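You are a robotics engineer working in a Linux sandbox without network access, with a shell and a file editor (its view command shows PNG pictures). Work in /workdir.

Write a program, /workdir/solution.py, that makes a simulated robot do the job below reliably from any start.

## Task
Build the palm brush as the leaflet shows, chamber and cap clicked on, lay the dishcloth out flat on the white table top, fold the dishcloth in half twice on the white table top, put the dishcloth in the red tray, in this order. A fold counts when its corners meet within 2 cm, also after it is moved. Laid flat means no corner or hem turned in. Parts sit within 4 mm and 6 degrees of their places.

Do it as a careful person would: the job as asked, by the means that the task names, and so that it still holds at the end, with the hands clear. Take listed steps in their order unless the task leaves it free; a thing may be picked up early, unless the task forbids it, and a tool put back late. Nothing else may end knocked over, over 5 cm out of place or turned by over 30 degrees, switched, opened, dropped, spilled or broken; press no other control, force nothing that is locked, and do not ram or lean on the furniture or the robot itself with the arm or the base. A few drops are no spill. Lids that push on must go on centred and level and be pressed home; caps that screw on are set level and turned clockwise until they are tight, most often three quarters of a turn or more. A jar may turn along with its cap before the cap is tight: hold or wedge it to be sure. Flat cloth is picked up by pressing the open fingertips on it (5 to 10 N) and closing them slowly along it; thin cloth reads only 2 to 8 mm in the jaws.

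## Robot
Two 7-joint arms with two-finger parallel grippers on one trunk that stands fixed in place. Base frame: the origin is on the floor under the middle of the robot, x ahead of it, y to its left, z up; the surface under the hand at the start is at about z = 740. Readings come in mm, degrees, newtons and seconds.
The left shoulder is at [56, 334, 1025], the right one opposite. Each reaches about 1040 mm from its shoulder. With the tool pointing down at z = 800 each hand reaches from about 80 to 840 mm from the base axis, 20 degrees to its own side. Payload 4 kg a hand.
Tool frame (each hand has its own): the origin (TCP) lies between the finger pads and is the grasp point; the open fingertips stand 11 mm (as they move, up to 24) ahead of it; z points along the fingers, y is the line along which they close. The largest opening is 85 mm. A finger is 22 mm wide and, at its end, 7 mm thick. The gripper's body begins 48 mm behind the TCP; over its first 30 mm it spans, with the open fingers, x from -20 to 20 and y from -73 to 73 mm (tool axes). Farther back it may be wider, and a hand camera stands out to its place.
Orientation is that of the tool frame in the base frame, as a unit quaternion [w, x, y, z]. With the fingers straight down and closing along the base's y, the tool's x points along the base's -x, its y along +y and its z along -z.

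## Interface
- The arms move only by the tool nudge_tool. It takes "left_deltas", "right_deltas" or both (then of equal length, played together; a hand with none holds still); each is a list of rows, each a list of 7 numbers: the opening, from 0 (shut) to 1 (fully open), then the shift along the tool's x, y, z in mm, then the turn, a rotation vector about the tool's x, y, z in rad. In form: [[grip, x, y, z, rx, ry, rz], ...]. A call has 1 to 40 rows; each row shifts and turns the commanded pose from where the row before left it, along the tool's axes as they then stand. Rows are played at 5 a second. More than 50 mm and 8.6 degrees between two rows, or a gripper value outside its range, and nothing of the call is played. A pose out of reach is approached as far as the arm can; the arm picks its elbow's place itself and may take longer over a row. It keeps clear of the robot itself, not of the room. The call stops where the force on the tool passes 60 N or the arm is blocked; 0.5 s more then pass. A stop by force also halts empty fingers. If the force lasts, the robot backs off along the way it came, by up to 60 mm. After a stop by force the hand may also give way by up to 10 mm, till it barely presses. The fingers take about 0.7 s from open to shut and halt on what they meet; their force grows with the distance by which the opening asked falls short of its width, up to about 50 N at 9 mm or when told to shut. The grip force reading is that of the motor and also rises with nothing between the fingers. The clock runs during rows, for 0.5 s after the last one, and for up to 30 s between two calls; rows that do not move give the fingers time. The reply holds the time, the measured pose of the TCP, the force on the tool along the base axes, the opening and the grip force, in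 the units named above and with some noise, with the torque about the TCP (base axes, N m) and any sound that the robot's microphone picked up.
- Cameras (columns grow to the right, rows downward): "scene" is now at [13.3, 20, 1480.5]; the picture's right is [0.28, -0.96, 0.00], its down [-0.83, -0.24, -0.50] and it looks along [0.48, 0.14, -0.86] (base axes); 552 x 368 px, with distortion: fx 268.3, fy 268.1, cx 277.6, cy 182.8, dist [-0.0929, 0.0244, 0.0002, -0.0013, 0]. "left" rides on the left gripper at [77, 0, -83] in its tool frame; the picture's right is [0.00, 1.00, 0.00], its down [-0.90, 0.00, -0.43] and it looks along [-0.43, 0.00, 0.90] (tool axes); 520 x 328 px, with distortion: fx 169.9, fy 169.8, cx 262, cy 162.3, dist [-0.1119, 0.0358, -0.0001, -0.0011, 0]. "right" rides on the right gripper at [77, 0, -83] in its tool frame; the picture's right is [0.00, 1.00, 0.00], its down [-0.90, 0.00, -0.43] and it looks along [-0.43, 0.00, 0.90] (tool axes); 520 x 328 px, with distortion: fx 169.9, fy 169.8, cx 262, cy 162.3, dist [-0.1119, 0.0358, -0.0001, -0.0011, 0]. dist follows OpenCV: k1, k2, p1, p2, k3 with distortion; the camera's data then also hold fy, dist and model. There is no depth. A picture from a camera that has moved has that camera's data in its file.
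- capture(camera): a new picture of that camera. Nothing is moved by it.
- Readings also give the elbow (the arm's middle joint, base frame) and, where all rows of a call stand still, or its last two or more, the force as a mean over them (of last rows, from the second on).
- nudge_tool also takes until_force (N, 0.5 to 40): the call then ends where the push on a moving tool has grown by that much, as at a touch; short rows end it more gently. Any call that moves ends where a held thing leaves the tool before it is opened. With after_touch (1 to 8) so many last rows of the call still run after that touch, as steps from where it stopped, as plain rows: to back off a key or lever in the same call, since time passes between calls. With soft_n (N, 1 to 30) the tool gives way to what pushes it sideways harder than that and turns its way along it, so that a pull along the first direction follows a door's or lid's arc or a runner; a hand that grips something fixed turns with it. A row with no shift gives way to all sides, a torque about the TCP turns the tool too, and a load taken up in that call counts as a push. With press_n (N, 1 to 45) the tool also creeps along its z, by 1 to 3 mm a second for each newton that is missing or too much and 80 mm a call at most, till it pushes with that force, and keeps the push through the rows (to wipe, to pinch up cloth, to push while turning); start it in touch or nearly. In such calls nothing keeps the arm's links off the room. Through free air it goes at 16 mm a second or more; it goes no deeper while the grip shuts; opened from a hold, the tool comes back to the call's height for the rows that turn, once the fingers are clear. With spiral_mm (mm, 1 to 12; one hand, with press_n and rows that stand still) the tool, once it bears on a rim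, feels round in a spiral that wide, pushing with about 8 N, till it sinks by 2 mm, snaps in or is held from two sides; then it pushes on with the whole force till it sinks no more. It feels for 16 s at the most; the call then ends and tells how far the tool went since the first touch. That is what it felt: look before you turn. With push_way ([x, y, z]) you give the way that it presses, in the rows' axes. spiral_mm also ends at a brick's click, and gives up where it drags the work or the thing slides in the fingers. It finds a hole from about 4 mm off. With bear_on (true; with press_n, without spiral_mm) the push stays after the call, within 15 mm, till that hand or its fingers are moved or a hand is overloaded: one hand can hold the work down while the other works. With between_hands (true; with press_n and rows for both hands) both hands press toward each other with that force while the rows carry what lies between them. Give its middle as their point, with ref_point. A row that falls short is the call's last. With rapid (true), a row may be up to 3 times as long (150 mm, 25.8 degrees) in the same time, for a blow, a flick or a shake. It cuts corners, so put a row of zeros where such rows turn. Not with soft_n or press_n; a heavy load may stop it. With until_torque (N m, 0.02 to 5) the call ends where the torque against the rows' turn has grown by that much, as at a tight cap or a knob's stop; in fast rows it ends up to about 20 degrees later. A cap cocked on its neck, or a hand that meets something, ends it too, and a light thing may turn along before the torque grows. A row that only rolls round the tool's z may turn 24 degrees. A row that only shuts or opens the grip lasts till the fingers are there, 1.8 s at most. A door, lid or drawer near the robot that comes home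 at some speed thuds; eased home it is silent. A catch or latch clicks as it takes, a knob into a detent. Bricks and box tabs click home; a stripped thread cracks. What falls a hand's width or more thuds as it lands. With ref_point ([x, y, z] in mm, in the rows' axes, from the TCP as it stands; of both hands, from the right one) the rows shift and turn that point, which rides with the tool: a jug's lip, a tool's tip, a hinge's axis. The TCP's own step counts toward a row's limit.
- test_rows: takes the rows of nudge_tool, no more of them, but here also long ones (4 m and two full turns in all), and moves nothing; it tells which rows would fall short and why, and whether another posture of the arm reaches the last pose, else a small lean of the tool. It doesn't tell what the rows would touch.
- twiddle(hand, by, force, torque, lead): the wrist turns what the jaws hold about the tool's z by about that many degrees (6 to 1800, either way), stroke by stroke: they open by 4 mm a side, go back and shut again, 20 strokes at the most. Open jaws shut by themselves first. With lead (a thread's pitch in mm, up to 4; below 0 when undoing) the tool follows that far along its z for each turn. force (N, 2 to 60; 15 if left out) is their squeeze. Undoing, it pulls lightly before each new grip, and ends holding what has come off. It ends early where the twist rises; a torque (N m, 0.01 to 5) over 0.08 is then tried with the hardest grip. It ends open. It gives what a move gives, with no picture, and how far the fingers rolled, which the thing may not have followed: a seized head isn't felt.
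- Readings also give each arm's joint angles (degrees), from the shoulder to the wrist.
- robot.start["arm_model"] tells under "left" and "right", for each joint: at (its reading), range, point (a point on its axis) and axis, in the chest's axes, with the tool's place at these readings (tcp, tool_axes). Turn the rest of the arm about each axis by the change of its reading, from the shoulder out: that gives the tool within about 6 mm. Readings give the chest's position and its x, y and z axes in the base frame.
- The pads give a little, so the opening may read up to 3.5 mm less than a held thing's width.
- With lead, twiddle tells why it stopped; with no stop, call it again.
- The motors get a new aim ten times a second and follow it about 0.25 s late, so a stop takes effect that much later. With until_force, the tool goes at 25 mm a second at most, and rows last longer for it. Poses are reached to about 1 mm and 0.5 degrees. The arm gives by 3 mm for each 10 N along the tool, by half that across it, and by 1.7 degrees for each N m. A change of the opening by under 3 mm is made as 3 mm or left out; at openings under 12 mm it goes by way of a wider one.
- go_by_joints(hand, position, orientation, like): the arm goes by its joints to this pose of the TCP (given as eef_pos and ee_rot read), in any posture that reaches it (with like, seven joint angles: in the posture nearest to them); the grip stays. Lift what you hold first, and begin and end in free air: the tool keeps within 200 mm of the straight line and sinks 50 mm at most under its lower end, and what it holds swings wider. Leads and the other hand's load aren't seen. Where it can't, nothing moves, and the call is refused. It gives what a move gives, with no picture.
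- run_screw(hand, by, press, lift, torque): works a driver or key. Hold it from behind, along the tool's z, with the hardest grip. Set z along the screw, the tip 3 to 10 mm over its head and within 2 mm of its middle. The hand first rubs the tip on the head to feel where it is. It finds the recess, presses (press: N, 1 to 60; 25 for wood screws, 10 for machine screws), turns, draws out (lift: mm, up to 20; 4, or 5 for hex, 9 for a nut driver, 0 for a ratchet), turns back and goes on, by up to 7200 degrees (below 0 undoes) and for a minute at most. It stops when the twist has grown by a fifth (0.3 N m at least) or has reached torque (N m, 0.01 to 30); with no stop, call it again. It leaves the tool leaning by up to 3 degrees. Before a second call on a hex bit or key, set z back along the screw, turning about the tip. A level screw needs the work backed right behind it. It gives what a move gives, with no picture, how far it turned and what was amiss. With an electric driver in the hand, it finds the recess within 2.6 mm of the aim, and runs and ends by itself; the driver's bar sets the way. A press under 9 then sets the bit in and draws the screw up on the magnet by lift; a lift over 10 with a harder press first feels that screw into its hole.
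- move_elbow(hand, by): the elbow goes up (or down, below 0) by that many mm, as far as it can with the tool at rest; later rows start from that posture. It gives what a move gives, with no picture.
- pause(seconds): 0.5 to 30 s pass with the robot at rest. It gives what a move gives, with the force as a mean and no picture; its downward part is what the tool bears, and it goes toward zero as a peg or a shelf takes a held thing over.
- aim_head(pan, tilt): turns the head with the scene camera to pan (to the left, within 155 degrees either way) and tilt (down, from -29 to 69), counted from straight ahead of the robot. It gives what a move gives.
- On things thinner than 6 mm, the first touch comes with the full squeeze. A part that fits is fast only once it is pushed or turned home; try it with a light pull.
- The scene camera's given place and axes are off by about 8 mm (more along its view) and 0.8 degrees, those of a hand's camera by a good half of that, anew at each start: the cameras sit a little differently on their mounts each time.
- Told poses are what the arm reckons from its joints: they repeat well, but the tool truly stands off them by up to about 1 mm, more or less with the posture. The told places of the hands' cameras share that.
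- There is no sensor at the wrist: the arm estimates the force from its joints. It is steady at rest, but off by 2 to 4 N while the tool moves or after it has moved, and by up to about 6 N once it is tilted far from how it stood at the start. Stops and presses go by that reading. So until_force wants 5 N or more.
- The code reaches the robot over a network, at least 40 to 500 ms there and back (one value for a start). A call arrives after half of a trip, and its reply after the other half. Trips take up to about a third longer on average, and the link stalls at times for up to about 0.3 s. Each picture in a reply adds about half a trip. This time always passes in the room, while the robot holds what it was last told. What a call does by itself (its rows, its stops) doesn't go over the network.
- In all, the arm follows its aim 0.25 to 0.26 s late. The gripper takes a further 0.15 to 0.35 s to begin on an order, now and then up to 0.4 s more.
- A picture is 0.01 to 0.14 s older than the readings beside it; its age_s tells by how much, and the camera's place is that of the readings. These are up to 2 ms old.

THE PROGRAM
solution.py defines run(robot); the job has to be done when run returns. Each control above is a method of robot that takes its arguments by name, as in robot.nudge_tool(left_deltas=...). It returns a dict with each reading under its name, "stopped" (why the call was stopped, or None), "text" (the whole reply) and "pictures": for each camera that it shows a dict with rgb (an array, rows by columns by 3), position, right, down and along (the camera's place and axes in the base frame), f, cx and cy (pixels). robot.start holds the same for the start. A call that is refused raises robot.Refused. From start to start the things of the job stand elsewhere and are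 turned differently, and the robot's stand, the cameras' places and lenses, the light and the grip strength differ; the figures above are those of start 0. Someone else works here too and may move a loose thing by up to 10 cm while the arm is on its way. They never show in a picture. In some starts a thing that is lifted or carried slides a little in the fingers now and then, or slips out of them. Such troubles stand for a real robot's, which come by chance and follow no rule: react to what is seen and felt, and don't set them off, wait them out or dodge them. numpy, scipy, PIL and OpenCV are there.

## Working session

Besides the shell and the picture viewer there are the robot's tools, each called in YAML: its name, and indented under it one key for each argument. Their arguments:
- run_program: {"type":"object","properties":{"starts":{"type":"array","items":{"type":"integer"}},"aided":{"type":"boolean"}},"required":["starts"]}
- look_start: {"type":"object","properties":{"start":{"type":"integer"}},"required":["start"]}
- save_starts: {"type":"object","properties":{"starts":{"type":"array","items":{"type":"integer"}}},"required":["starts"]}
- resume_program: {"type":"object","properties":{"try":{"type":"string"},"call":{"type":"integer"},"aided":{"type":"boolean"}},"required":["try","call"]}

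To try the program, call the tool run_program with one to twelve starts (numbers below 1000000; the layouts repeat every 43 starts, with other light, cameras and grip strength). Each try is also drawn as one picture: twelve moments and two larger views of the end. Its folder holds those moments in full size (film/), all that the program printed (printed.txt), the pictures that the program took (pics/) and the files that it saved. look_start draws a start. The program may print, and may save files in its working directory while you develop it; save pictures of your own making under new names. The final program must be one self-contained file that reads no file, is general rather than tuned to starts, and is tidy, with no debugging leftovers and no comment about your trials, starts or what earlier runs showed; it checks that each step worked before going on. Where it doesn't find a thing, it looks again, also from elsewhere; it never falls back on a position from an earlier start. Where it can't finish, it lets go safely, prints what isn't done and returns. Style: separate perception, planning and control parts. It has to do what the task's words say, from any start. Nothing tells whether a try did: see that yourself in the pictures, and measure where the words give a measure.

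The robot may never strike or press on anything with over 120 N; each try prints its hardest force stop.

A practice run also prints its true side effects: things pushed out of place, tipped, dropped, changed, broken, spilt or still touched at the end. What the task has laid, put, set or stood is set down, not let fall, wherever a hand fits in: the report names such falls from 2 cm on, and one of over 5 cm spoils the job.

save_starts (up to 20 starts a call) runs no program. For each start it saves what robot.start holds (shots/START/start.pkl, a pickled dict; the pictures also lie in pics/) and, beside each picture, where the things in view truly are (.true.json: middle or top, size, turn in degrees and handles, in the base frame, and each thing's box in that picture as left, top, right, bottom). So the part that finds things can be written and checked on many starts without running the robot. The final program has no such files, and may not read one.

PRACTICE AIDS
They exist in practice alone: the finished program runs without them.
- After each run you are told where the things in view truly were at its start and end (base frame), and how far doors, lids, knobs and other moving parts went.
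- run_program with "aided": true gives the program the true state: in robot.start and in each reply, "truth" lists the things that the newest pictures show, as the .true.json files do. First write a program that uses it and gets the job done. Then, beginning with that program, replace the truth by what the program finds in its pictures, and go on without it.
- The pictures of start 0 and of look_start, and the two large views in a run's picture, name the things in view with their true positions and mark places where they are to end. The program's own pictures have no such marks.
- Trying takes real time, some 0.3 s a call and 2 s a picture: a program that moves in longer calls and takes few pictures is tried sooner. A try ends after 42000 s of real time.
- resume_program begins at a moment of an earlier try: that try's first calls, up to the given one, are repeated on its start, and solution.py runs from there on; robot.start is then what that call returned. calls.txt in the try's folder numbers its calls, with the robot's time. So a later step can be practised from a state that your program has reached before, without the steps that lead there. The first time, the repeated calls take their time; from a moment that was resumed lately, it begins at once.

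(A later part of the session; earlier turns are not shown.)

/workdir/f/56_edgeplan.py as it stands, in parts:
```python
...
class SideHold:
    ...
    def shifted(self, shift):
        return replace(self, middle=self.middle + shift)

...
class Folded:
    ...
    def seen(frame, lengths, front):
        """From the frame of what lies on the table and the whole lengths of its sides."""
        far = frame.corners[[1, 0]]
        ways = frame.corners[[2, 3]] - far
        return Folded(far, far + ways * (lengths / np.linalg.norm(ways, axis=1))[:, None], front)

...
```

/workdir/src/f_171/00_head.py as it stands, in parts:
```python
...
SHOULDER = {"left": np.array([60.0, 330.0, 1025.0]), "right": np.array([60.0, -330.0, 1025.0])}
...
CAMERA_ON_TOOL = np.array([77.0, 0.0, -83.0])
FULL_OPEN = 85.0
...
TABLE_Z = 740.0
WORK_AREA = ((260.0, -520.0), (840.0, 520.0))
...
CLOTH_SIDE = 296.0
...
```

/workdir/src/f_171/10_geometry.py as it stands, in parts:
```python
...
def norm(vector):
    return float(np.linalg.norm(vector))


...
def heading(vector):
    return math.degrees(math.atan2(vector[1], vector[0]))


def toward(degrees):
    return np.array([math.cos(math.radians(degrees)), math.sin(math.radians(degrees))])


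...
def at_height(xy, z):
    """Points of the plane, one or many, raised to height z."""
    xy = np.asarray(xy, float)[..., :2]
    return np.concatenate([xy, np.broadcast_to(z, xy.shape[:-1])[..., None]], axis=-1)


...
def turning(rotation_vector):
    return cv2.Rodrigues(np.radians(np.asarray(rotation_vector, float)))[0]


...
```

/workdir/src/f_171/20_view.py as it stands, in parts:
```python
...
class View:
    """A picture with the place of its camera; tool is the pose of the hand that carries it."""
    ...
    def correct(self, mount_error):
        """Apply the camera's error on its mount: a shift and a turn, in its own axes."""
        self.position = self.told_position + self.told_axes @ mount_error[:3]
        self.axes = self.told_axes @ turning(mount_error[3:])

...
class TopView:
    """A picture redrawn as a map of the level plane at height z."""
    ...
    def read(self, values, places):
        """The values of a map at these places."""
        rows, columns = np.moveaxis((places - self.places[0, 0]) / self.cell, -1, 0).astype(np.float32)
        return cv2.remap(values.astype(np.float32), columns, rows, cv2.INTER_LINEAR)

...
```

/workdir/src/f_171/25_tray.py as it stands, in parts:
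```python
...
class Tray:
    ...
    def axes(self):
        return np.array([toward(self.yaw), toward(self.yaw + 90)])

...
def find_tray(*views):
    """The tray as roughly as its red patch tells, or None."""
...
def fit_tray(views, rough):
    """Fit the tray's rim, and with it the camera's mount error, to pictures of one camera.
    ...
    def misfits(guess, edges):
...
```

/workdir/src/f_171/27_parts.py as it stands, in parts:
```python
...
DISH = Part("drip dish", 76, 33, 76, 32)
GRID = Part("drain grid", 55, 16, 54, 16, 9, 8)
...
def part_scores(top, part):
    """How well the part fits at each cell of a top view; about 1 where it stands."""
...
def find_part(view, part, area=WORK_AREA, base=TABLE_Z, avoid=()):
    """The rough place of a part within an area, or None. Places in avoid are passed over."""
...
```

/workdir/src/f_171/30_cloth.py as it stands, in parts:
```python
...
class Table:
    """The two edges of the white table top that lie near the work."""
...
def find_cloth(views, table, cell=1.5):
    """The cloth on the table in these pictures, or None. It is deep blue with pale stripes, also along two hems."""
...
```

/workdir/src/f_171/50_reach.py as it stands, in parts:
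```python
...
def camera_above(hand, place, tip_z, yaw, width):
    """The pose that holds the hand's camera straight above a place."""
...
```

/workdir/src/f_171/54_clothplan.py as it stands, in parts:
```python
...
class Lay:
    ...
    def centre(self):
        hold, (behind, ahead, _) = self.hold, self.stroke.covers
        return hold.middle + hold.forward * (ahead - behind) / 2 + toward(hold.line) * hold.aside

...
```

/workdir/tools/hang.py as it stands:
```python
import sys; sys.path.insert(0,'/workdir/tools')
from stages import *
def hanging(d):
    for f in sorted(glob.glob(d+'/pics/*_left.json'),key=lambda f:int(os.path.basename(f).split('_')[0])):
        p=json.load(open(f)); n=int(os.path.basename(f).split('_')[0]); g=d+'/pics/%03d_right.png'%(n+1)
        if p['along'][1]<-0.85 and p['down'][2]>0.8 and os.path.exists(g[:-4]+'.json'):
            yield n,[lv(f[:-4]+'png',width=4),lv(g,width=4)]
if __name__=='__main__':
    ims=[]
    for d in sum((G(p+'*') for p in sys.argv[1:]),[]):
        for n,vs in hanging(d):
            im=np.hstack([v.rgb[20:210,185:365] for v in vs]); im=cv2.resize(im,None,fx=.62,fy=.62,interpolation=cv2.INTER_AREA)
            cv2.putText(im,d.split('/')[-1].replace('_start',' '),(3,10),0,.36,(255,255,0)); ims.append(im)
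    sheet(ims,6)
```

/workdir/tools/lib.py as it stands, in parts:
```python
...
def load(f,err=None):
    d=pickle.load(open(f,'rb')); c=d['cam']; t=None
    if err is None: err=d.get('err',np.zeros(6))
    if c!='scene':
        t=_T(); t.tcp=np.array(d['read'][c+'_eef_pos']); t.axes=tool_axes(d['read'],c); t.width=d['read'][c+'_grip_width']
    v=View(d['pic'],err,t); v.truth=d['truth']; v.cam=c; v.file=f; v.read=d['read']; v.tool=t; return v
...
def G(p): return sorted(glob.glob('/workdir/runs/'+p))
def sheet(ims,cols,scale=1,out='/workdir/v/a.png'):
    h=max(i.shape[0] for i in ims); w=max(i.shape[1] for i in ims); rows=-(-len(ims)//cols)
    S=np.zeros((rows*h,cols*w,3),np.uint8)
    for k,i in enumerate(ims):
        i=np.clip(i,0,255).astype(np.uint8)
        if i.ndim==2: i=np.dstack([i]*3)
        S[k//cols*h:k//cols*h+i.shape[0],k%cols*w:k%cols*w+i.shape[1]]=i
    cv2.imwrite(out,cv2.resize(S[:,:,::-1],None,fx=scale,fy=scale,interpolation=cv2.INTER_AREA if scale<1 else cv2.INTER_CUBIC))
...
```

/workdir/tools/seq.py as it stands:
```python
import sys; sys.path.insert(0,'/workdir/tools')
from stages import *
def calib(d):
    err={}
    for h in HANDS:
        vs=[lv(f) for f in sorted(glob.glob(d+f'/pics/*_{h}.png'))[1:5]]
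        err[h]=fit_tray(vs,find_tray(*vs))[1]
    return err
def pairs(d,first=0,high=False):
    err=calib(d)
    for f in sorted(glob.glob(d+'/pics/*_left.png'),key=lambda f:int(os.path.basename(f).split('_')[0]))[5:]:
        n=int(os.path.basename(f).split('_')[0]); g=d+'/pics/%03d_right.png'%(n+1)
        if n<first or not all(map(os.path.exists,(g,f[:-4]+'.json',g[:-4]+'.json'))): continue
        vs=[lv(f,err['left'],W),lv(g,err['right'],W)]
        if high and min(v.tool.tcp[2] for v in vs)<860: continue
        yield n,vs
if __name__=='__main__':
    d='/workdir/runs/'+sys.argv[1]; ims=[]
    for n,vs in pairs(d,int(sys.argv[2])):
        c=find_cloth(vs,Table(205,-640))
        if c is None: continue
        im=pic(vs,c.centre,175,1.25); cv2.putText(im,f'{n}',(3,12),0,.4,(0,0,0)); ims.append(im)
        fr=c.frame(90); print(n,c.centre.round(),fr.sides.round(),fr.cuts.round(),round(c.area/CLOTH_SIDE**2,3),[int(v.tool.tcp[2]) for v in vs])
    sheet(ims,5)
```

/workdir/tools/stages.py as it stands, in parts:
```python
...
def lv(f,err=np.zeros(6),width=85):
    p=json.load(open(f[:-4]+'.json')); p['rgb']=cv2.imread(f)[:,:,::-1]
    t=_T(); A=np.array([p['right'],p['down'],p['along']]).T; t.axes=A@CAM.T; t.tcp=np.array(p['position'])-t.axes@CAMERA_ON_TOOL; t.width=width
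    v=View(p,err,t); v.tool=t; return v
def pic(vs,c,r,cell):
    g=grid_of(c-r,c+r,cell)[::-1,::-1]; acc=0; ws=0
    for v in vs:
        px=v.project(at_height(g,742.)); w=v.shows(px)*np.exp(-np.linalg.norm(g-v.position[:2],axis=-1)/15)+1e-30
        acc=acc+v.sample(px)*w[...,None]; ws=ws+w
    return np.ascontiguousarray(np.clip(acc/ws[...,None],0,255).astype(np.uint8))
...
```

View /workdir/v/a.png

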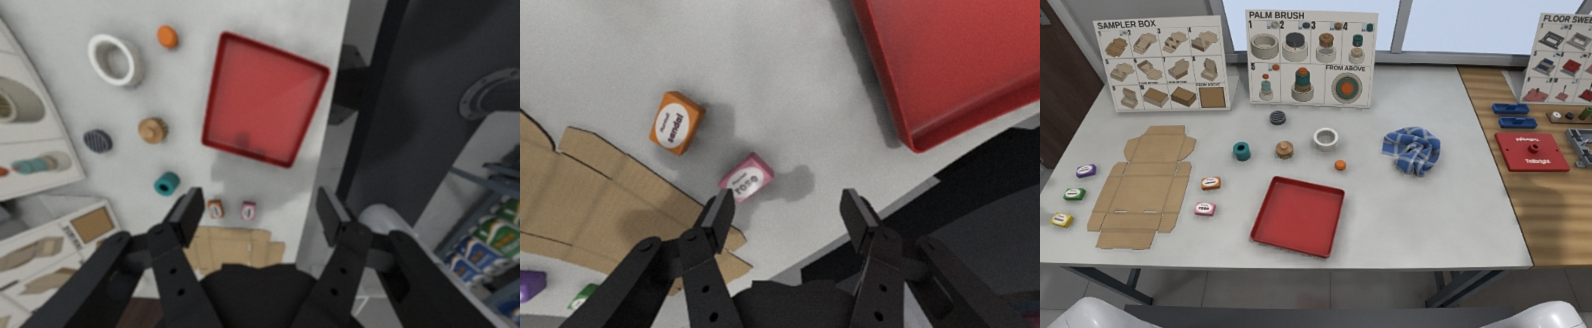

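```bash
cd /workdir && sed -n '1,/^def find_part/p' f/27_parts.py; cat f/70_job.py; grep -n "LEAFLET_FOOT\|WORK_AREA" f/00_head.py; sed -n '/^class Part/,/^BRUSH/p' f/00_head.py; cat tools/lib.py | head -40; ls shots | wc -l
```

```text
@dataclass(frozen=True)
class Part:
    """A round part of the brush. Heights count from the table."""

    name: str
    diameter: float
    height: float
    edge_diameter: float  # of the circle that shows best from above
    edge_height: float
    grip_height: float = 0.0  # of the fingertips when they take it
    seat_height: float = 0.0  # of its underside in the finished brush
    clicks: bool = False
    plain_ring: tuple = ()  # radii between which its top is plain, unlike its underside

    def likeness(self, top):
        """How much each cell of a top view has this part's colour, from 0 to 1."""
        red, blue, light = top.red, top.blue, top.light
        if self is GRID:
            return (ramp(light, -0.33, -0.6) * ramp(np.abs(red + 0.04), 0.2, 0.1)
                    * ramp(blue, -0.02, 0.03) * ramp(blue, 0.25, 0.15))
        if self is HEAD:
            return ramp(red - blue, 0.25, 0.42) * ramp(red - blue, 1.05, 0.85) * ramp(blue, -0.08, -0.18)
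        if self is CHAMBER:
            return ramp(red, -0.2, -0.45) * ramp(blue, 0.3, 0.18)
        return ramp(red - blue, 0.6, 0.95) * ramp(blue, -0.2, -0.35)

    def outline_image(self, view):
        """An image that falls from inside to outside across the part's edge."""
        red, blue, light = np.moveaxis(view.tints, -1, 0)
        if self is DISH:
            return light
        if self is GRID:
            return np.minimum(blue - red, 0.13)
        return -red if self is CHAMBER else red - blue


DISH = Part("drip dish", 76, 33, 76, 32)
GRID = Part("drain grid", 55, 16, 54, 16, 9, 8)
HEAD = Part("bristle head", 54, 36, 54, 28, 18, 24, plain_ring=(17, 20))
CHAMBER = Part("soap chamber", 48, 38, 48, 36, 22, 53, clicks=True)
CAP = Part("push cap", 34, 20, 32, 17, 10, 85, clicks=True, plain_ring=(8, 11.5))
BRUSH = (DISH, GRID, HEAD, CHAMBER, CAP)
BRUSH_TOP_Z = TABLE_Z + CAP.seat_height + CAP.height


def part_scores(top, part):
    """How well the part fits at each cell of a top view; about 1 where it stands."""
    radius = part.diameter / 2
    plain = ramp(np.hypot(top.red, top.blue), 0.2, 0.1)
    if part is DISH:
        light = np.clip(top.light, -0.6, 0.3)
        rim = top.ring_mean(light * plain - 0.6 * (1 - plain), radius - 7, radius - 2)
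        within = top.ring_mean(light, radius - 22, radius - 12)
        around = top.ring_mean(light, radius + 3, radius + 10)
        return (rim - np.maximum(within, around)) / 0.25 * top.ring_mean(plain, 0, radius) ** 2
    like = part.likeness(top)
    bare = top.ring_mean(plain * ramp(top.light, -0.6, -0.35), radius + 12, radius + 26)
    fill = top.ring_mean(like, 12 if part is CHAMBER else 0, radius - 4)
    return (fill - top.ring_mean(like, radius + 8, radius + 20)) * ramp(bare, 0.0, 0.5)


def find_part(view, part, area=WORK_AREA, base=TABLE_Z, avoid=()):
# ======================================================================================
# The job
# ======================================================================================

def report(text):
    print(text)


def persist(what, step, tries, recover):
    """Do a step, recovering and starting it anew when it goes wrong."""
    for _ in range(tries):
        try:
            return step()
        except Trouble as trouble:
            report(f"{what}: {trouble}")
        with suppress(Trouble):
            recover()
    raise Trouble(f"could not {what}")


class Lookout:
    """Takes the pictures that tell where things are."""

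    def __init__(self, arms):
        self.arms = arms
        self.last = None  # the latest overview and the count of calls when it was taken
        arms.park()
        arms.call("aim_head", pan=0, tilt=56)

    def overview(self):
        """The whole table from the head, with both hands out of the way."""
        if self.last is None or self.last[1] != self.arms.calls:
            self.arms.park()
            self.last = self.arms.look("scene"), self.arms.calls
        return self.last[0]

    def from_high(self, hand, place):
        """A picture straight down at a place, from above the leaflets' tops."""
        yaw = heading(place - SHOULDER[hand][:2]) + SIDE[hand] * 170
        self.arms.fly({hand: camera_above(hand, place, 1020, yaw, FULL_OPEN)})
        return self.arms.look(hand)

    def search(self, find, what):
        """Find something from the head or, failing that, with each hand from high above."""
        found = find(self.overview())
        for hand in HANDS:
            for place in ([620, SIDE[hand] * 120], [400, SIDE[hand] * 250]):
                if found is None:
                    found = find(self.from_high(hand, np.array(place, float)))
                    self.arms.park()
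        if found is None:
            raise Trouble(f"the {what} is not to be seen")
        return found

    def locate(self, part, base, avoid=()):
        """The rough place of a part. A second look tells a far one from its drawing on a leaflet."""
        avoid = list(avoid)
        for _ in range(4):
            place = self.search(lambda view: find_part(view, part, base=base, avoid=avoid), part.name)
            if place[0] < LEAFLET_FOOT + 40:
                return place
            view = self.from_high(nearer_hand(place), place - [40, 0])
            if find_part(view, part, (place - 14, place + 14), base) is not None:
                return place
            avoid.append(place)
        raise Trouble(f"the {part.name} is not to be seen")

    def calibrate(self, hand):
        """Learn how the hand's camera sits on its mount from four pictures of the tray, and set the head's by it."""
        rough, views = self.search(find_tray, "tray"), []
        for turn, z in ((45, 990), (135, 900), (225, 900), (315, 990)):
            yaw = heading(rough.centre - SHOULDER[hand][:2]) + SIDE[hand] * turn
            self.arms.fly({hand: camera_above(hand, rough.centre - toward(yaw) * 45, z, yaw, FULL_OPEN)})
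            views.append(self.arms.look(hand))
        tray, error, misfit = fit_tray(views, find_tray(*views) or rough)
        if misfit > 1.2:
            raise Trouble("the pictures of the tray do not agree")
        self.arms.mount_error[hand] = error
        view = self.overview()
        again = find_tray(view)
        if again is not None and norm(again.centre - rough.centre) < 8:
            self.arms.mount_error["scene"][:3] += at_height(tray.centre - again.centre, 0.0) @ view.told_axes
            self.last = None
30:WORK_AREA = ((260.0, -520.0), (840.0, 520.0))
40:LEAFLET_FOOT = 700.0  # leaflets may stand anywhere beyond this x
import glob,pickle,sys,numpy as np,cv2,math
exec('\n'.join(open(f).read() for f in sorted(glob.glob('/workdir/f/*.py'))))
class _T: pass
def load(f,err=None):
    d=pickle.load(open(f,'rb')); c=d['cam']; t=None
    if err is None: err=d.get('err',np.zeros(6))
    if c!='scene':
        t=_T(); t.tcp=np.array(d['read'][c+'_eef_pos']); t.axes=tool_axes(d['read'],c); t.width=d['read'][c+'_grip_width']
    v=View(d['pic'],err,t); v.truth=d['truth']; v.cam=c; v.file=f; v.read=d['read']; v.tool=t; return v
np.set_printoptions(precision=2,suppress=True,linewidth=150)
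def G(p): return sorted(glob.glob('/workdir/runs/'+p))
def sheet(ims,cols,scale=1,out='/workdir/v/a.png'):
    h=max(i.shape[0] for i in ims); w=max(i.shape[1] for i in ims); rows=-(-len(ims)//cols)
    S=np.zeros((rows*h,cols*w,3),np.uint8)
    for k,i in enumerate(ims):
        i=np.clip(i,0,255).astype(np.uint8)
        if i.ndim==2: i=np.dstack([i]*3)
        S[k//cols*h:k//cols*h+i.shape[0],k%cols*w:k%cols*w+i.shape[1]]=i
    cv2.imwrite(out,cv2.resize(S[:,:,::-1],None,fx=scale,fy=scale,interpolation=cv2.INTER_AREA if scale<1 else cv2.INTER_CUBIC))
def crop(v,P,r,z=3):
    u=v.project(np.array(P,float)); im=cv2.getRectSubPix(v.rgb,(2*r,2*r),(float(u[0]),float(u[1]))); return cv2.resize(im,None,fx=z,fy=z,interpolation=cv2.INTER_CUBIC)
def surveys(d):
    """pairs of consecutive left/right views with the cloth, of a run folder"""
    out=[]
    for f in sorted(glob.glob(d+'/v*_left.pkl')):
        n=int(f[-12:-9]); g=f[:-12]+'%03d_right.pkl'%(n+1)
        import os
        if os.path.exists(g): out.append((f,g))
    return out
def cloth_picture(pair,r=200,cell=1.25,draw=None,c=None):
    vs=[load(f) for f in pair]; t=vs[1].truth['dishcloth']; c=np.array(t['centre'][:2]) if c is None else c
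    g=grid_of(c-r,c+r,cell)[::-1,::-1]; acc=0; ws=0
    for v in vs:
        px=v.project(at_height(g,741.)); w=v.shows(px)*np.exp(-np.linalg.norm(g-v.position[:2],axis=-1)/15)+1e-30
        acc=acc+v.sample(px)*w[...,None]; ws=ws+w
    im=np.ascontiguousarray(np.clip(acc/ws[...,None],0,255).astype(np.uint8))
    P=lambda p:(int(round((c[1]+r-p[1])/cell-1)),int(round((c[0]+r-p[0])/cell-1)))
    for k,p in enumerate(t['own_corners']):
        cv2.circle(im,P(p),2,(255,0,0),-1); cv2.putText(im,str(k),(P(p)[0]+4,P(p)[1]),0,.4,(255,0,0))
    cv2.putText(im,pair[0].split('/')[-2]+' '+pair[0][-13:-9]+' %.2f'%t['lies_open'],(3,12),0,.4,(0,0,0))
90
```

```bash
cd /workdir && sed -n '/^class View/,/def project/p' f/20_view.py; sed -n '/^class TopView/,/def shape/p' f/20_view.py | head -40; cat > tools/det.py <<'E'
import sys; sys.path.insert(0,'/workdir/tools')
from stages import *
def peaks(view,part,n=3):
    out=[];avoid=[]
    low,high=np.array(WORK_AREA); top=TopView(view,TABLE_Z+(part.height if part is DISH else .6*part.height),low-60,high+60,2.5)
    sc=part_scores(top,part)*((top.places>=low)&(top.places<=high)).all(axis=-1)
    for _ in range(n):
        b=np.unravel_index(sc.argmax(),sc.shape); p=top.places[b]; m=np.linalg.norm(top.places-p,axis=-1)
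        out.append((p,sc[b],[np.median(x[m<20]) for x in(top.red,top.blue,top.light)])); sc[m<35]=0
    return out
def overview(d):
    fs=[f for f in sorted(glob.glob(d+'/pics/0[0-3]*_scene.png'))][1:3]
    return lv(fs[-1])
if __name__=='__main__':
    for d in sum((G(p+'*') for p in sys.argv[1:]),[]):
        v=overview(d); v=View({**json.load(open(sorted(glob.glob(d+'/pics/0[0-3]*_scene.json'))[2])),'rgb':v.rgb},np.zeros(6),None)
        pk=peaks(v,GRID)
        if pk[1][1]>0.33 or pk[0][1]<0.6: print(d.split('/')[-1][-4:],' | '.join(f"{p[0]:.0f},{p[1]:.0f} {s:.2f} {np.round(t,2)}" for p,s,t in pk[:2]))
E
python tools/det.py 159 160 167 168 170 171
```

```text
class View:
    """A picture with the place of its camera; tool is the pose of the hand that carries it."""

    def __init__(self, picture, mount_error, tool=None):
        self.rgb = np.asarray(picture["rgb"], np.float32)
        self.focal = np.array([picture["f"], picture.get("fy", picture["f"])], float)
        self.centre = np.array([picture["cx"], picture["cy"]], float)
        self.distortion = np.array(picture.get("dist", np.zeros(5)), float)
        self.told_position = np.array(picture["position"], float)
        told = np.array([picture["right"], picture["down"], picture["along"]], float).T
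        self.told_axes = Rotation.from_matrix(told).as_matrix()
        self.correct(mount_error)
        self.last_row = self._gripper_rows(tool)
        self.tints = self._tints()

    def _gripper_rows(self, tool):
        """For each column, the row where the gripper may begin."""
        rows, columns = self.rgb.shape[:2]
        if tool is None:
            return np.full(columns, rows - 2.0)
        half, tip = tool.width / 2, finger_reach(tool.width) + 5
        outline = np.array([[22, -100, -50], [15, -half - 16, tip], [15, half + 16, tip], [22, 100, -50],
                            [15, 5 - half, tip], [15, half - 5, tip], [22, 0, -38]])
        u, v = self.project(tool.tcp + outline @ tool.axes.T).T
        last = np.interp(np.arange(columns), u[:4], v[:4], left=rows, right=rows)
        last[int(u[4]):int(u[5])] = v[6]
        return np.minimum(last, rows - 2.0)

    def _tints(self):
        """Per pixel: red and blue against green, and lightness; logarithms, 0 on the table."""
        red, green, blue = np.moveaxis(np.log(cv2.GaussianBlur(self.rgb, (0, 0), 0.7) + 4), -1, 0)
        tints = np.dstack([red - green, blue - green, green])
        pixels = self.project(at_height(grid_of(*WORK_AREA, 12.0), TABLE_Z))
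        table = self.sample(pixels, tints)[self.shows(pixels)]
        table = table[np.abs(table[:, :2]).max(axis=1) < 0.22]
        if len(table) < 10:
            return tints - [0, 0, np.percentile(green, 90)]
        return tints - np.median(table[table[:, 2] >= np.median(table[:, 2])], axis=0)

    def correct(self, mount_error):
        """Apply the camera's error on its mount: a shift and a turn, in its own axes."""
        self.position = self.told_position + self.told_axes @ mount_error[:3]
        self.axes = self.told_axes @ turning(mount_error[3:])

    def project(self, points):
class TopView:
    """A picture redrawn as a map of the level plane at height z."""

    def __init__(self, view, z, low, high, cell):
        self.cell = cell
        self.places = grid_of(low, high, cell)
        pixels = view.project(at_height(self.places, z))
        self.seen = view.shows(pixels)
        self.tints = view.sample(pixels, view.tints)
        self.red, self.blue, self.light = np.moveaxis(self.tints, -1, 0)

    def place(self, cells):
        """Places of cells given in OpenCV's order."""
        return self.places[0, 0] + np.asarray(cells, float)[..., ::-1] * self.cell

    def read(self, values, places):
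        """The values of a map at these places."""
        rows, columns = np.moveaxis((places - self.places[0, 0]) / self.cell, -1, 0).astype(np.float32)
        return cv2.remap(values.astype(np.float32), columns, rows, cv2.INTER_LINEAR)

    def ring_mean(self, values, inner, outer):
        """For each cell, the mean of the values from inner to outer mm around it."""
        count = int(outer / self.cell) + 1
        radii = np.linalg.norm(grid_of([-count] * 2, [count + 1] * 2, 1), axis=-1) * self.cell
        ring = ((radii >= inner) & (radii <= outer)).astype(np.float32)
        seen = self.seen.astype(np.float32)
        weight = np.maximum(cv2.filter2D(seen, -1, ring), 0.7 * ring.sum())
        return cv2.filter2D(values.astype(np.float32) * seen, -1, ring) / weight

    def patches(self, mask):
        """The connected patches of a mask, largest first."""
        _, labels, stats, _ = cv2.connectedComponentsWithStats(mask.astype(np.uint8))
        order = 1 + np.argsort(-stats[1:, cv2.CC_STAT_AREA])
        return [labels == label for label in order[:8]]

    def outline(self, patch):
        """The outer edge of a patch, anticlockwise, a point each millimetre."""
        fine = cv2.resize(cv2.GaussianBlur(patch.astype(np.float32), (0, 0), 0.8), None, fx=3, fy=3) > 0.45
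        contours = cv2.findContours(fine.astype(np.uint8), cv2.RETR_EXTERNAL, cv2.CHAIN_APPROX_NONE)[0]
        points = gaussian_filter1d(self.place((max(contours, key=len)[:, 0] - 1) / 3), 3, axis=0, mode="wrap")
1000 545,155 1.00 [-0.04  0.07 -0.99] | 492,-312 0.36 [-0.05  0.09 -0.75]
1001 692,300 1.00 [-0.04  0.07 -0.96] | 508,-255 0.54 [-0.09  0.16 -0.85]
1002 730,30 1.00 [-0.03  0.06 -0.94] | 605,-342 0.48 [-0.08  0.15 -0.71]
1003 608,288 1.00 [-0.04  0.06 -1.01] | 532,-270 0.42 [-0.07  0.13 -0.85]
1004 670,198 1.00 [-0.05  0.07 -0.99] | 475,-278 0.45 [-0.08  0.15 -0.73]
1005 635,155 0.99 [-0.05  0.06 -1.04] | 505,-235 0.45 [-0.07  0.13 -0.97]
1006 755,175 0.99 [-0.04  0.07 -0.96] | 648,-180 0.45 [-0.1   0.17 -0.83]
1007 670,88 1.00 [-0.05  0.08 -0.89] | 535,-325 0.48 [-0.07  0.11 -0.8 ]
1008 635,202 1.00 [-0.04  0.07 -0.94] | 485,-285 0.57 [-0.07  0.13 -0.77]
1009 620,258 1.00 [-0.04  0.06 -1.07] | 512,-312 0.46 [-0.05  0.09 -0.81]
1010 680,-22 1.00 [-0.05  0.06 -0.9 ] | 500,-282 0.54 [-0.06  0.08 -0.87]
1011 638,-48 1.00 [-0.04  0.06 -0.91] | 475,-262 0.60 [-0.07  0.14 -0.84]
1012 675,-20 1.00 [-0.05  0.07 -0.94] | 570,-380 0.56 [-0.06  0.12 -0.71]
1013 778,150 0.99 [-0.05  0.06 -0.96] | 558,-278 0.43 [-0.09  0.14 -0.8 ]
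1014 648,225 1.00 [-0.05  0.07 -0.94] | 492,-315 0.37 [-0.09  0.17 -0.71]
1015 728,140 1.00 [-0.05  0.07 -1.02] | 575,-332 0.56 [-0.1   0.15 -0.85]
1016 535,148 1.00 [-0.05  0.06 -0.96] | 490,-258 0.47 [-0.09  0.15 -0.86]
1017 538,180 1.00 [-0.05  0.07 -0.97] | 535,-280 0.42 [-0.1   0.14 -0.98]
1018 670,202 1.00 [-0.04  0.07 -0.97] | 490,-278 0.38 [-0.07  0.13 -0.82]
1019 585,158 1.00 [-0.03  0.07 -0.93] | 475,-310 0.48 [-0.09  0.16 -0.89]
1020 572,178 1.00 [-0.04  0.07 -0.97] | 512,-310 0.50 [-0.08  0.13 -0.9 ]
1021 572,190 0.99 [-0.03  0.05 -0.86] | 570,-162 0.54 [-0.08  0.13 -0.96]
1022 740,172 0.96 [-0.04  0.05 -1.09] | 555,-270 0.49 [-0.1   0.16 -0.82]
1023 702,138 1.00 [-0.04  0.06 -0.92] | 538,-275 0.58 [-0.07  0.13 -0.77]
1024 712,300 0.99 [-0.03  0.06 -1.08] | 598,-298 0.63 [-0.07  0.11 -0.95]
1025 552,285 1.00 [-0.03  0.05 -0.99] | 505,-308 0.50 [-0.07  0.13 -0.8 ]
1026 688,260 0.99 [-0.05  0.07 -1.03] | 568,-270 0.34 [-0.03  0.02 -0.67]
1027 672,205 1.00 [-0.04  0.07 -0.97] | 538,-258 0.34 [-0.09  0.16 -0.88]
1028 692,292 1.00 [-0.04  0.07 -0.99] | 492,-208 0.39 [-0.12  0.18 -0.87]
1029 582,18 1.00 [-0.04  0.07 -0.97] | 472,-225 0.48 [-0.07  0.13 -0.83]
1030 605,260 1.00 [-0.04  0.05 -0.92] | 485,-275 0.51 [-0.04  0.07 -0.58]
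1031 592,148 0.99 [-0.05  0.07 -0.94] | 500,-342 0.54 [-0.04  0.09 -0.75]
1032 650,225 1.00 [-0.05  0.07 -0.97] | 548,-290 0.51 [-0.05  0.11 -0.74]
1033 538,208 0.99 [-0.04  0.08 -0.95] | 518,-250 0.45 [-0.06  0.12 -0.85]
1034 645,240 0.99 [-0.04  0.06 -0.97] | 585,-315 0.61 [-0.08  0.11 -0.95]
1035 675,-102 0.99 [-0.04  0.07 -0.9 ] | 460,-272 0.43 [-0.1   0.16 -0.75]
1036 562,112 1.00 [-0.04  0.06 -0.92] | 515,-292 0.49 [-0.09  0.15 -0.71]
1037 582,205 1.00 [-0.04  0.07 -1.  ] | 525,-125 0.46 [-0.03  0.05 -0.74]
1038 770,285 0.98 [-0.04  0.07 -0.95] | 578,-258 0.67 [-0.06  0.1  -0.9 ]
1040 738,132 0.99 [-0.03  0.05 -1.02] | 505,-282 0.46 [-0.09  0.16 -0.78]
1041 655,225 1.00 [-0.03  0.06 -0.88] | 600,-348 0.47 [-0.04  0.06 -0.67]
1043 538,140 1.00 [-0.04  0.07 -1.02] | 482,-318 0.36 [-0.05  0.11 -0.75]
1044 688,282 0.99 [-0.05  0.08 -1.05] | 510,-260 0.61 [-0.1   0.14 -0.83]
1045 728,35 1.00 [-0.04  0.07 -0.9 ] | 680,-322 0.51 [-0.04  0.06 -0.78]
1046 575,270 0.99 [-0.03  0.06 -1.02] | 518,-275 0.39 [-0.06  0.11 -0.91]
1047 682,205 1.00 [-0.04  0.06 -0.96] | 498,-280 0.52 [-0.08  0.14 -0.76]
1048 628,155 1.00 [-0.05  0.07 -1.  ] | 500,-232 0.46 [-0.08  0.13 -0.84]
1049 758,175 1.00 [-0.05  0.07 -1.  ] | 655,-182 0.47 [-0.1   0.16 -0.78]
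1050 685,95 1.00 [-0.05  0.06 -0.86] | 552,-320 0.47 [-0.07  0.12 -0.77]
1051 660,212 1.00 [-0.03  0.08 -0.97] | 505,-282 0.65 [-0.07  0.14 -0.85]
1052 625,272 0.99 [-0.03  0.05 -1.05] | 520,-310 0.45 [-0.05  0.11 -0.81]
1053 702,-18 1.00 [-0.04  0.07 -0.84] | 510,-282 0.56 [-0.05  0.07 -0.81]
1054 615,-60 0.99 [-0.02  0.06 -0.87] | 452,-270 0.53 [-0.08  0.14 -0.78]
1055 675,2 1.00 [-0.04  0.07 -0.93] | 565,-352 0.60 [-0.08  0.13 -0.79]
1056 788,135 0.99 [-0.04  0.07 -0.96] | 560,-290 0.47 [-0.07  0.14 -0.81]
1057 655,252 0.99 [-0.04  0.07 -1.  ] | 512,-298 0.38 [-0.1   0.17 -0.7 ]
1058 728,150 0.98 [-0.05  0.07 -0.99] | 572,-330 0.55 [-0.09  0.15 -0.9 ]
1059 565,145 1.00 [-0.03  0.08 -0.92] | 508,-285 0.50 [-0.08  0.15 -0.89]
1060 505,175 1.00 [-0.04  0.07 -0.91] | 505,-275 0.44 [-0.09  0.17 -0.91]
1061 672,190 0.99 [-0.04  0.07 -0.95] | 530,-272 0.34 [-0.01  0.03 -0.91]
1062 575,178 1.00 [-0.04  0.06 -0.96] | 465,-292 0.47 [-0.08  0.16 -0.91]
1063 585,195 0.99 [-0.04  0.06 -0.97] | 515,-302 0.49 [-0.08  0.14 -0.88]
1064 572,210 0.98 [-0.03  0.05 -0.73] | 572,-140 0.60 [-0.07  0.13 -0.95]
1065 738,170 0.98 [-0.04  0.06 -1.02] | 560,-248 0.45 [-0.08  0.12 -0.91]
1066 678,120 1.00 [-0.03  0.04 -0.82] | 515,-282 0.53 [-0.08  0.14 -0.76]
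```

```bash
cd /workdir && cat > /tmp/t.py <<'E'
import sys; sys.path.insert(0,'/workdir/tools')
from seq import *
from det import peaks
d='/workdir/runs/171_start1056'; err=calib(d); print(err)
for f in sorted(glob.glob(d+'/pics/*.png')):
    n=os.path.basename(f)[:-4]; cam=n.split('_')[1]
    if int(n[:3])<27 or int(n[:3])>47: continue
    p=json.load(open(f[:-4]+'.json')); p['rgb']=cv2.imread(f)[:,:,::-1]
    v=View(p,np.zeros(6),None) if cam=='scene' else lv(f,err[cam])
    t=find_tray(v) if cam=='scene' else None
    print(n,v.position.round(),[(p.round().tolist(),round(float(s),2)) for p,s,_ in peaks(v,GRID,2)], t.centre.round() if t else '')
E
python /tmp/t.py; ls runs/171_start1056/pics/*.png | xargs -n1 basename | head -16 | tr '\n' ' '
```

```text
{'left': array([-4.79,  0.85, -1.32, -0.78,  0.21,  0.21]), 'right': array([ 0.9 ,  5.11, -9.31,  0.05,  0.19,  0.09])}
027_right [ 397.   97. 1005.] [([745.0, 130.0], 0.27), ([260.0, 118.0], 0.2)] 
030_right [ 443.   55. 1004.] [([260.0, -298.0], 0.19), ([260.0, -332.0], 0.15)] 
032_right [ 399.    9. 1094.] [([768.0, 142.0], 1.0), ([800.0, 158.0], 0.14)] 
035_scene [  21.   -0. 1486.] [([788.0, 135.0], 0.99), ([560.0, -290.0], 0.48)] [412.  50.]
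037_left [461. 220. 904.] [([460.0, 308.0], 0.16), ([435.0, 160.0], 0.13)] 
040_scene [  21.   -0. 1486.] [([788.0, 135.0], 0.99), ([560.0, -288.0], 0.48)] [412.  50.]
042_left [462. 220. 903.] [([458.0, 310.0], 0.16), ([432.0, 160.0], 0.13)] 
045_scene [  21.   -0. 1486.] [([788.0, 135.0], 0.99), ([560.0, -290.0], 0.48)] [412.  50.]
047_left [461. 221. 902.] [([458.0, 310.0], 0.16), ([450.0, 152.0], 0.14)] 
000_left.png 000_right.png 000_scene.png 004_scene.png 006_left.png 009_left.png 011_left.png 014_left.png 017_scene.png 018_scene.png 020_left.png 024_right.png 027_right.png 030_right.png 032_right.png 035_scene.png xargs: basename: terminated by signal 13
```

```bash
cd /workdir && cat f/25_tray.py; cat > /tmp/t.py <<'E'
import sys; sys.path.insert(0,'/workdir/tools')
from seq import *
from det import peaks
d='/workdir/runs/171_start1056'
def sv(n,e=np.zeros(6)):
    f=d+f'/pics/{n:03d}_scene.png'; p=json.load(open(f[:-4]+'.json')); p['rgb']=cv2.imread(f)[:,:,::-1]; return View(p,e,None)
vs=[lv(f) for f in sorted(glob.glob(d+f'/pics/*_left.png'))[1:5]]
t=fit_tray(vs,find_tray(*vs)); print(t)
for n in (4,17,18,35): print(n,find_tray(sv(n)))
v=sv(17); e=np.zeros(6); e[:3]=at_height(t[0].centre-find_tray(v).centre,0.)@v.told_axes; print(e)
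for n in (18,35,40): print(n,find_tray(sv(n,e)),[(p.round().tolist(),round(float(s),2)) for p,s,_ in peaks(sv(n,e),GRID,3)],find_part(sv(n,e),GRID),find_part(sv(n,e),DISH))
E
python /tmp/t.py
```

```text
@dataclass(frozen=True)
class Tray:
    centre: np.ndarray
    yaw: float  # of its longer sides

    @property
    def axes(self):
        return np.array([toward(self.yaw), toward(self.yaw + 90)])

    @property
    def corners(self):
        signs = np.array([[1, 1], [-1, 1], [-1, -1], [1, -1]])
        return self.centre + signs * np.array(TRAY_SIZE) / 2 @ self.axes

    def depths(self, points):
        """How far inside the rim these points lie."""
        return np.mean(TRAY_SIZE) / 2 - np.abs((points - self.centre) @ self.axes.T).max(axis=1)

    def rim(self):
        """Points along the outside of the rim, and the way out at each."""
        points, outward = [], []
        for a, b in zip(self.corners, np.roll(self.corners, -1, axis=0)):
            points += list(np.linspace(a, b, 21)[2:-2])
            outward += [-left_of(unit(b - a))] * 17
        return at_height(points, TRAY_RIM_Z), at_height(outward, 0.0)


def find_tray(*views):
    """The tray as roughly as its red patch tells, or None."""
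    tops = [TopView(view, TRAY_RIM_Z - 6, (150, -450), (800, 500), 3.0) for view in views]
    top, red = tops[0], np.any([(top.red > 0.6) & (top.blue > -0.3) & top.seen for top in tops], axis=0)
    for patch in top.patches(red):
        centre, size, angle = cv2.minAreaRect(cv2.findNonZero(patch.astype(np.uint8)))
        if all(abs(side * top.cell - np.mean(TRAY_SIZE)) < 30 for side in size):
            return Tray(top.place(centre), 90 - angle)
    return None


def fit_tray(views, rough):
    """Fit the tray's rim, and with it the camera's mount error, to pictures of one camera.

    Returns the tray, the mount error and the typical misfit in mm.
    """
    def rim_pixels(tray, reach):
        found = [find_edges(view, view.tints[..., 0], *tray.rim(), reach) for view in views]
        return [(pixels[contrast > 0.3], contrast > 0.3) for pixels, contrast in found]

    def misfits(guess, edges):
        points, outward = Tray(guess[:2], guess[2]).rim()
        parts = [guess[3:4] * 0.3, guess[4:7] * 0.15, guess[7:] * 1.5]
        for view, (pixels, good) in zip(views, edges):
            view.correct(guess[4:])
            if good.any():
                off = ((view.on_plane(pixels, TRAY_RIM_Z) - points[good, :2]) * outward[good, :2]).sum(1)
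                parts.append(off - guess[3] * (view.position[2] - TRAY_RIM_Z) / view.focal[0])
        return np.concatenate(parts)

    results = []
    for quarter in (0, 90):
        guess = np.array([*rough.centre, rough.yaw + quarter, *np.zeros(7)])
        for reach in (28.0, 10.0, 7.0):
            for view in views:
                view.correct(guess[4:])
            edges = rim_pixels(Tray(guess[:2], guess[2]), reach)
            guess = least_squares(misfits, guess, args=(edges,), loss="soft_l1", f_scale=0.5,
                                  max_nfev=15).x
        left = np.abs(misfits(guess, edges)[7:])
        shown = sum(view.shows(view.project(Tray(guess[:2], guess[2]).rim()[0])).sum() for view in views)
        misfit = float(np.percentile(left, 90)) if len(left) > max(0.85 * shown, 30) else math.inf
        results.append((Tray(guess[:2], guess[2]), guess[4:], misfit))
    return min(results, key=lambda result: result[2])
(Tray(centre=array([401.26,  52.19]), yaw=np.float64(75.91270253466438)), array([-4.79,  0.85, -1.32, -0.78,  0.21,  0.21]), 0.4679779941124411)
4 Tray(centre=array([411.53,  50.12]), yaw=75.96375560760498)
17 Tray(centre=array([411.53,  50.12]), yaw=75.96375560760498)
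18 Tray(centre=array([411.53,  50.12]), yaw=75.96375560760498)
35 Tray(centre=array([411.53,  50.12]), yaw=75.96375560760498)
[-2.06  8.51 -5.75  0.    0.    0.  ]
18 Tray(centre=array([401.47,  51.88]), yaw=75.96375560760498) [([778.0, 138.0], 0.99), ([550.0, -288.0], 0.48), ([668.0, -235.0], 0.28)] [775.  137.5] [667.5 -22.5]
35 Tray(centre=array([401.47,  51.88]), yaw=75.96375560760498) [([778.0, 138.0], 0.99), ([550.0, -288.0], 0.48), ([668.0, -235.0], 0.28)] [775.  137.5] [667.5 -22.5]
40 Tray(centre=array([401.47,  51.88]), yaw=75.96375560760498) [([778.0, 138.0], 0.99), ([550.0, -288.0], 0.48), ([668.0, -235.0], 0.27)] [775.  137.5] [667.5 -22.5]
```

```bash
cd /workdir && cat > /tmp/t.py <<'E'
import sys; sys.path.insert(0,'/workdir/tools')
from seq import *
d='/workdir/runs/171_start1056'
print(lv(d+'/pics/020_left.png').position)
rng=np.random.default_rng(0)
fs=sorted(glob.glob(d+f'/pics/*_left.png'))[1:5]
src=open('/workdir/f/25_tray.py').read().replace("return min(results, key=lambda result: result[2])","return results").replace("def fit_tray","def fit_all")
exec(src[src.index('def fit_all'):])
far=0
for k in range(30):
    vs=[lv(f) for f in fs]
    for v in vs: v.told_position=v.told_position+rng.normal(0,.06,3); v.told_axes=v.told_axes@turning(rng.normal(0,.01,3)); v.correct(np.zeros(6))
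    r=fit_all(vs,find_tray(*vs))
    if k<2 or any(norm(t.centre-[400,53])>20 for t,_,_ in r): far+=1; far<9 and print(k,[(t.centre.round().tolist(),round(m,2),e.round(1).tolist()) for t,e,m in r])
print(far)
E
python /tmp/t.py
```

```text
[ 620.1  118.2 1112.6]
0 [([401.0, 52.0], 0.47, [-4.7, 0.1, -1.5, -0.9, 0.2, 0.2]), ([392.0, 54.0], inf, [-4.6, -0.7, 4.4, -0.8, 0.2, 0.2])]
1 [([401.0, 52.0], 0.52, [-4.8, 0.8, -1.3, -0.8, 0.2, 0.2]), ([392.0, 54.0], inf, [-4.7, 0.0, 4.3, -0.7, 0.2, 0.2])]
2
```

```bash
cd /workdir && cat > /tmp/t.py <<'E'
import sys; sys.path.insert(0,'/workdir/tools')
from seq import *
from lib import _T
from multiprocessing import Pool
d='/workdir/runs/171_start1056'
fs=sorted(glob.glob(d+f'/pics/*_left.png'))[1:5]
src=open('/workdir/f/25_tray.py').read().replace("return min(results, key=lambda result: result[2])","return results").replace("def fit_tray","def fit_all")
exec(src[src.index('def fit_all'):])
def go(k):
    rng=np.random.default_rng(k); vs=[]; c=np.array([411.53,50.12])
    for f,(turn,z) in zip(fs,((45, 990), (135, 900), (225, 900), (315, 990))):
        p=json.load(open(f[:-4]+'.json')); p['rgb']=cv2.imread(f)[:,:,::-1]
        yaw=heading(c-SHOULDER['left'][:2])+turn; t=camera_above('left',c-toward(yaw)*45,z,yaw,FULL_OPEN)
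        t=t.shifted(np.array(p['position'])-t.tcp-t.axes@CAMERA_ON_TOOL+rng.normal(0,.5,3)*(k>0))
        vs.append(View(p,np.zeros(6),t))
    r=fit_all(vs,find_tray(*vs)); return k,[(t.centre.round().tolist(),round(m,2),e.round(1).tolist()) for t,e,m in r]
R=Pool(4).map(go,range(40)); bad=[r for r in R if any(norm(np.array(x[0])-[400,53])>20 for x in r[1])]
print(R[0]); print(len(bad),*bad[:5],sep='\n')
E
python /tmp/t.py
```

```text
(0, [([401.0, 52.0], 0.46, [-4.8, 0.8, -1.3, -0.8, 0.2, 0.2]), ([394.0, 54.0], inf, [-3.7, 0.3, 4.7, -0.6, 0.1, 0.1])])
6
(3, [([401.0, 52.0], 0.46, [-4.8, 0.8, -1.3, -0.8, 0.2, 0.2]), ([630.0, -5.0], 0.32, [-3.6, 0.1, 4.7, -0.6, 0.0, 0.0])])
(10, [([401.0, 52.0], 0.46, [-4.8, 0.8, -1.3, -0.8, 0.2, 0.2]), ([300.0, 77.0], inf, [-3.6, 0.1, 4.7, -0.6, 0.0, 0.0])])
(11, [([401.0, 52.0], 0.47, [-4.8, 0.8, -1.3, -0.8, 0.2, 0.2]), ([495.0, 29.0], inf, [-3.5, -0.2, 4.7, -0.7, 0.0, 0.0])])
(19, [([401.0, 52.0], 0.47, [-4.8, 0.8, -1.3, -0.8, 0.2, 0.2]), ([708.0, -24.0], 0.32, [-3.5, -0.2, 4.7, -0.7, 0.0, 0.0])])
(23, [([401.0, 52.0], 0.47, [-4.8, 0.9, -1.3, -0.8, 0.2, 0.2]), ([551.0, 15.0], inf, [-3.5, -0.2, 4.7, -0.7, 0.0, 0.0])])
```

```bash
cd /workdir && cat tools/ed.py; python - <<'E'
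def sub(f,a,b,n=1):
    s=open(f).read(); assert s.count(a)==n,(f,a,s.count(a)); open(f,'w').write(s.replace(a,b))
sub('f/25_tray.py',"parts = [guess[3:4] * 0.3,","parts = [(guess[:2] - rough.centre) * 0.02, guess[3:4] * 0.3,")
sub('f/25_tray.py',"misfits(guess, edges)[7:]","misfits(guess, edges)[9:]")
sub('f/70_job.py',"        if misfit > 1.2:\n","        if misfit > 1.2 or norm(tray.centre - seen.centre) > 25:\n")
sub('f/70_job.py',"        tray, error, misfit = fit_tray(views, find_tray(*views) or rough)\n","        seen = find_tray(*views) or rough\n        tray, error, misfit = fit_tray(views, seen)\n")
E
python /tmp/t.py; cat > tools/tail.py <<'E'
import sys; sys.path.insert(0,'/workdir/tools')
from seq import *
from hang import hanging
ims=[]
for a in sys.argv[1:]:
    d='/workdir/runs/'+a; got=[]
    for n,vs in pairs(d,200,True):
        c=find_cloth(vs,Table(150,-640))
        if c is not None and c.area<0.3*CLOTH_SIDE**2: got.append((n,vs,c))
        else: got=[]
    for n,vs,c in [got[0],got[2]]+got[-3:]:
        im=pic(vs,c.centre,105,.8); cv2.putText(im,f'{a} {n}',(3,12),0,.4,(0,0,0)); ims.append(im)
    for n,vs in hanging(d): im=np.hstack([v.rgb[0:262,210:340] for v in vs])
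    ims.insert(-2,im)
sheet(ims,6)
E
python tools/tail.py 171_start1057 171_start1060 171_start1058 167_start1025
```

```text
def sub(f,a,b,n=1):
    f='/workdir/'+f; s=open(f).read(); assert a in s,(f,a); open(f,'w').write(s.replace(a,b,n))
def between(f,a,b,new):
    """replace from the start of a up to (not including) b"""
    f='/workdir/'+f; s=open(f).read(); i=s.index(a); j=s.index(b,i+1) if b else len(s); open(f,'w').write(s[:i]+new+s[j:])
(0, [([401.0, 52.0], 0.46, [-4.8, 0.8, -1.3, -0.8, 0.2, 0.2]), ([401.0, 52.0], inf, [-3.5, 0.0, 4.7, -0.7, 0.0, 0.0])])
0Traceback (most recent call last):
  File "/workdir/tools/tail.py", line 11, in <module>
    for n,vs,c in [got[0],got[2]]+got[-3:]:
                          ~~~^^^
IndexError: list index out of range
```

View /workdir/v/a.png

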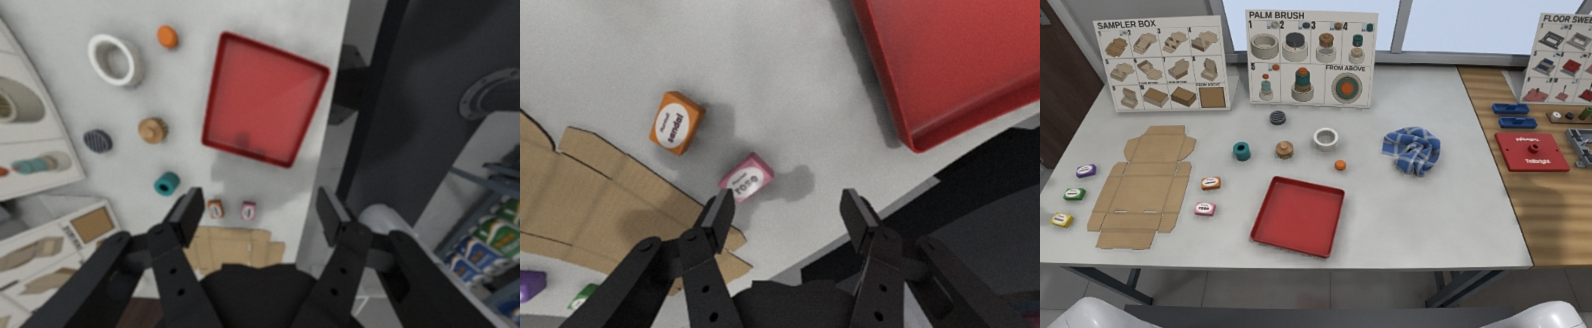

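```bash
cd /workdir && cat > tools/tail.py <<'E'
import sys; sys.path.insert(0,'/workdir/tools')
from seq import *
from hang import hanging
def packets(d):
    got=[]
    for n,vs in pairs(d,200,True):
        c=find_cloth(vs,Table(205,-640))
        if c is not None and c.area<0.3*CLOTH_SIDE**2 and vs[0].tool.tcp[2]<930: got.append((n,vs,c))
    return got
if __name__=='__main__':
  ims=[]
  for a in sys.argv[1:]:
    d='/workdir/runs/'+a; got=packets(d)
    for n,vs,c in [got[0],got[2]]+got[-3:]:
        im=pic(vs,c.centre,105,.8); cv2.putText(im,f'{a} {n}',(3,12),0,.4,(0,0,0)); ims.append(im)
    for n,vs in hanging(d): im=np.hstack([v.rgb[0:262,210:340] for v in vs])
    ims.insert(-2,im)
  sheet(ims,6)
E
python tools/tail.py 171_start1057 171_start1060 171_start1058 167_start1025
```

```text
(no output)
```

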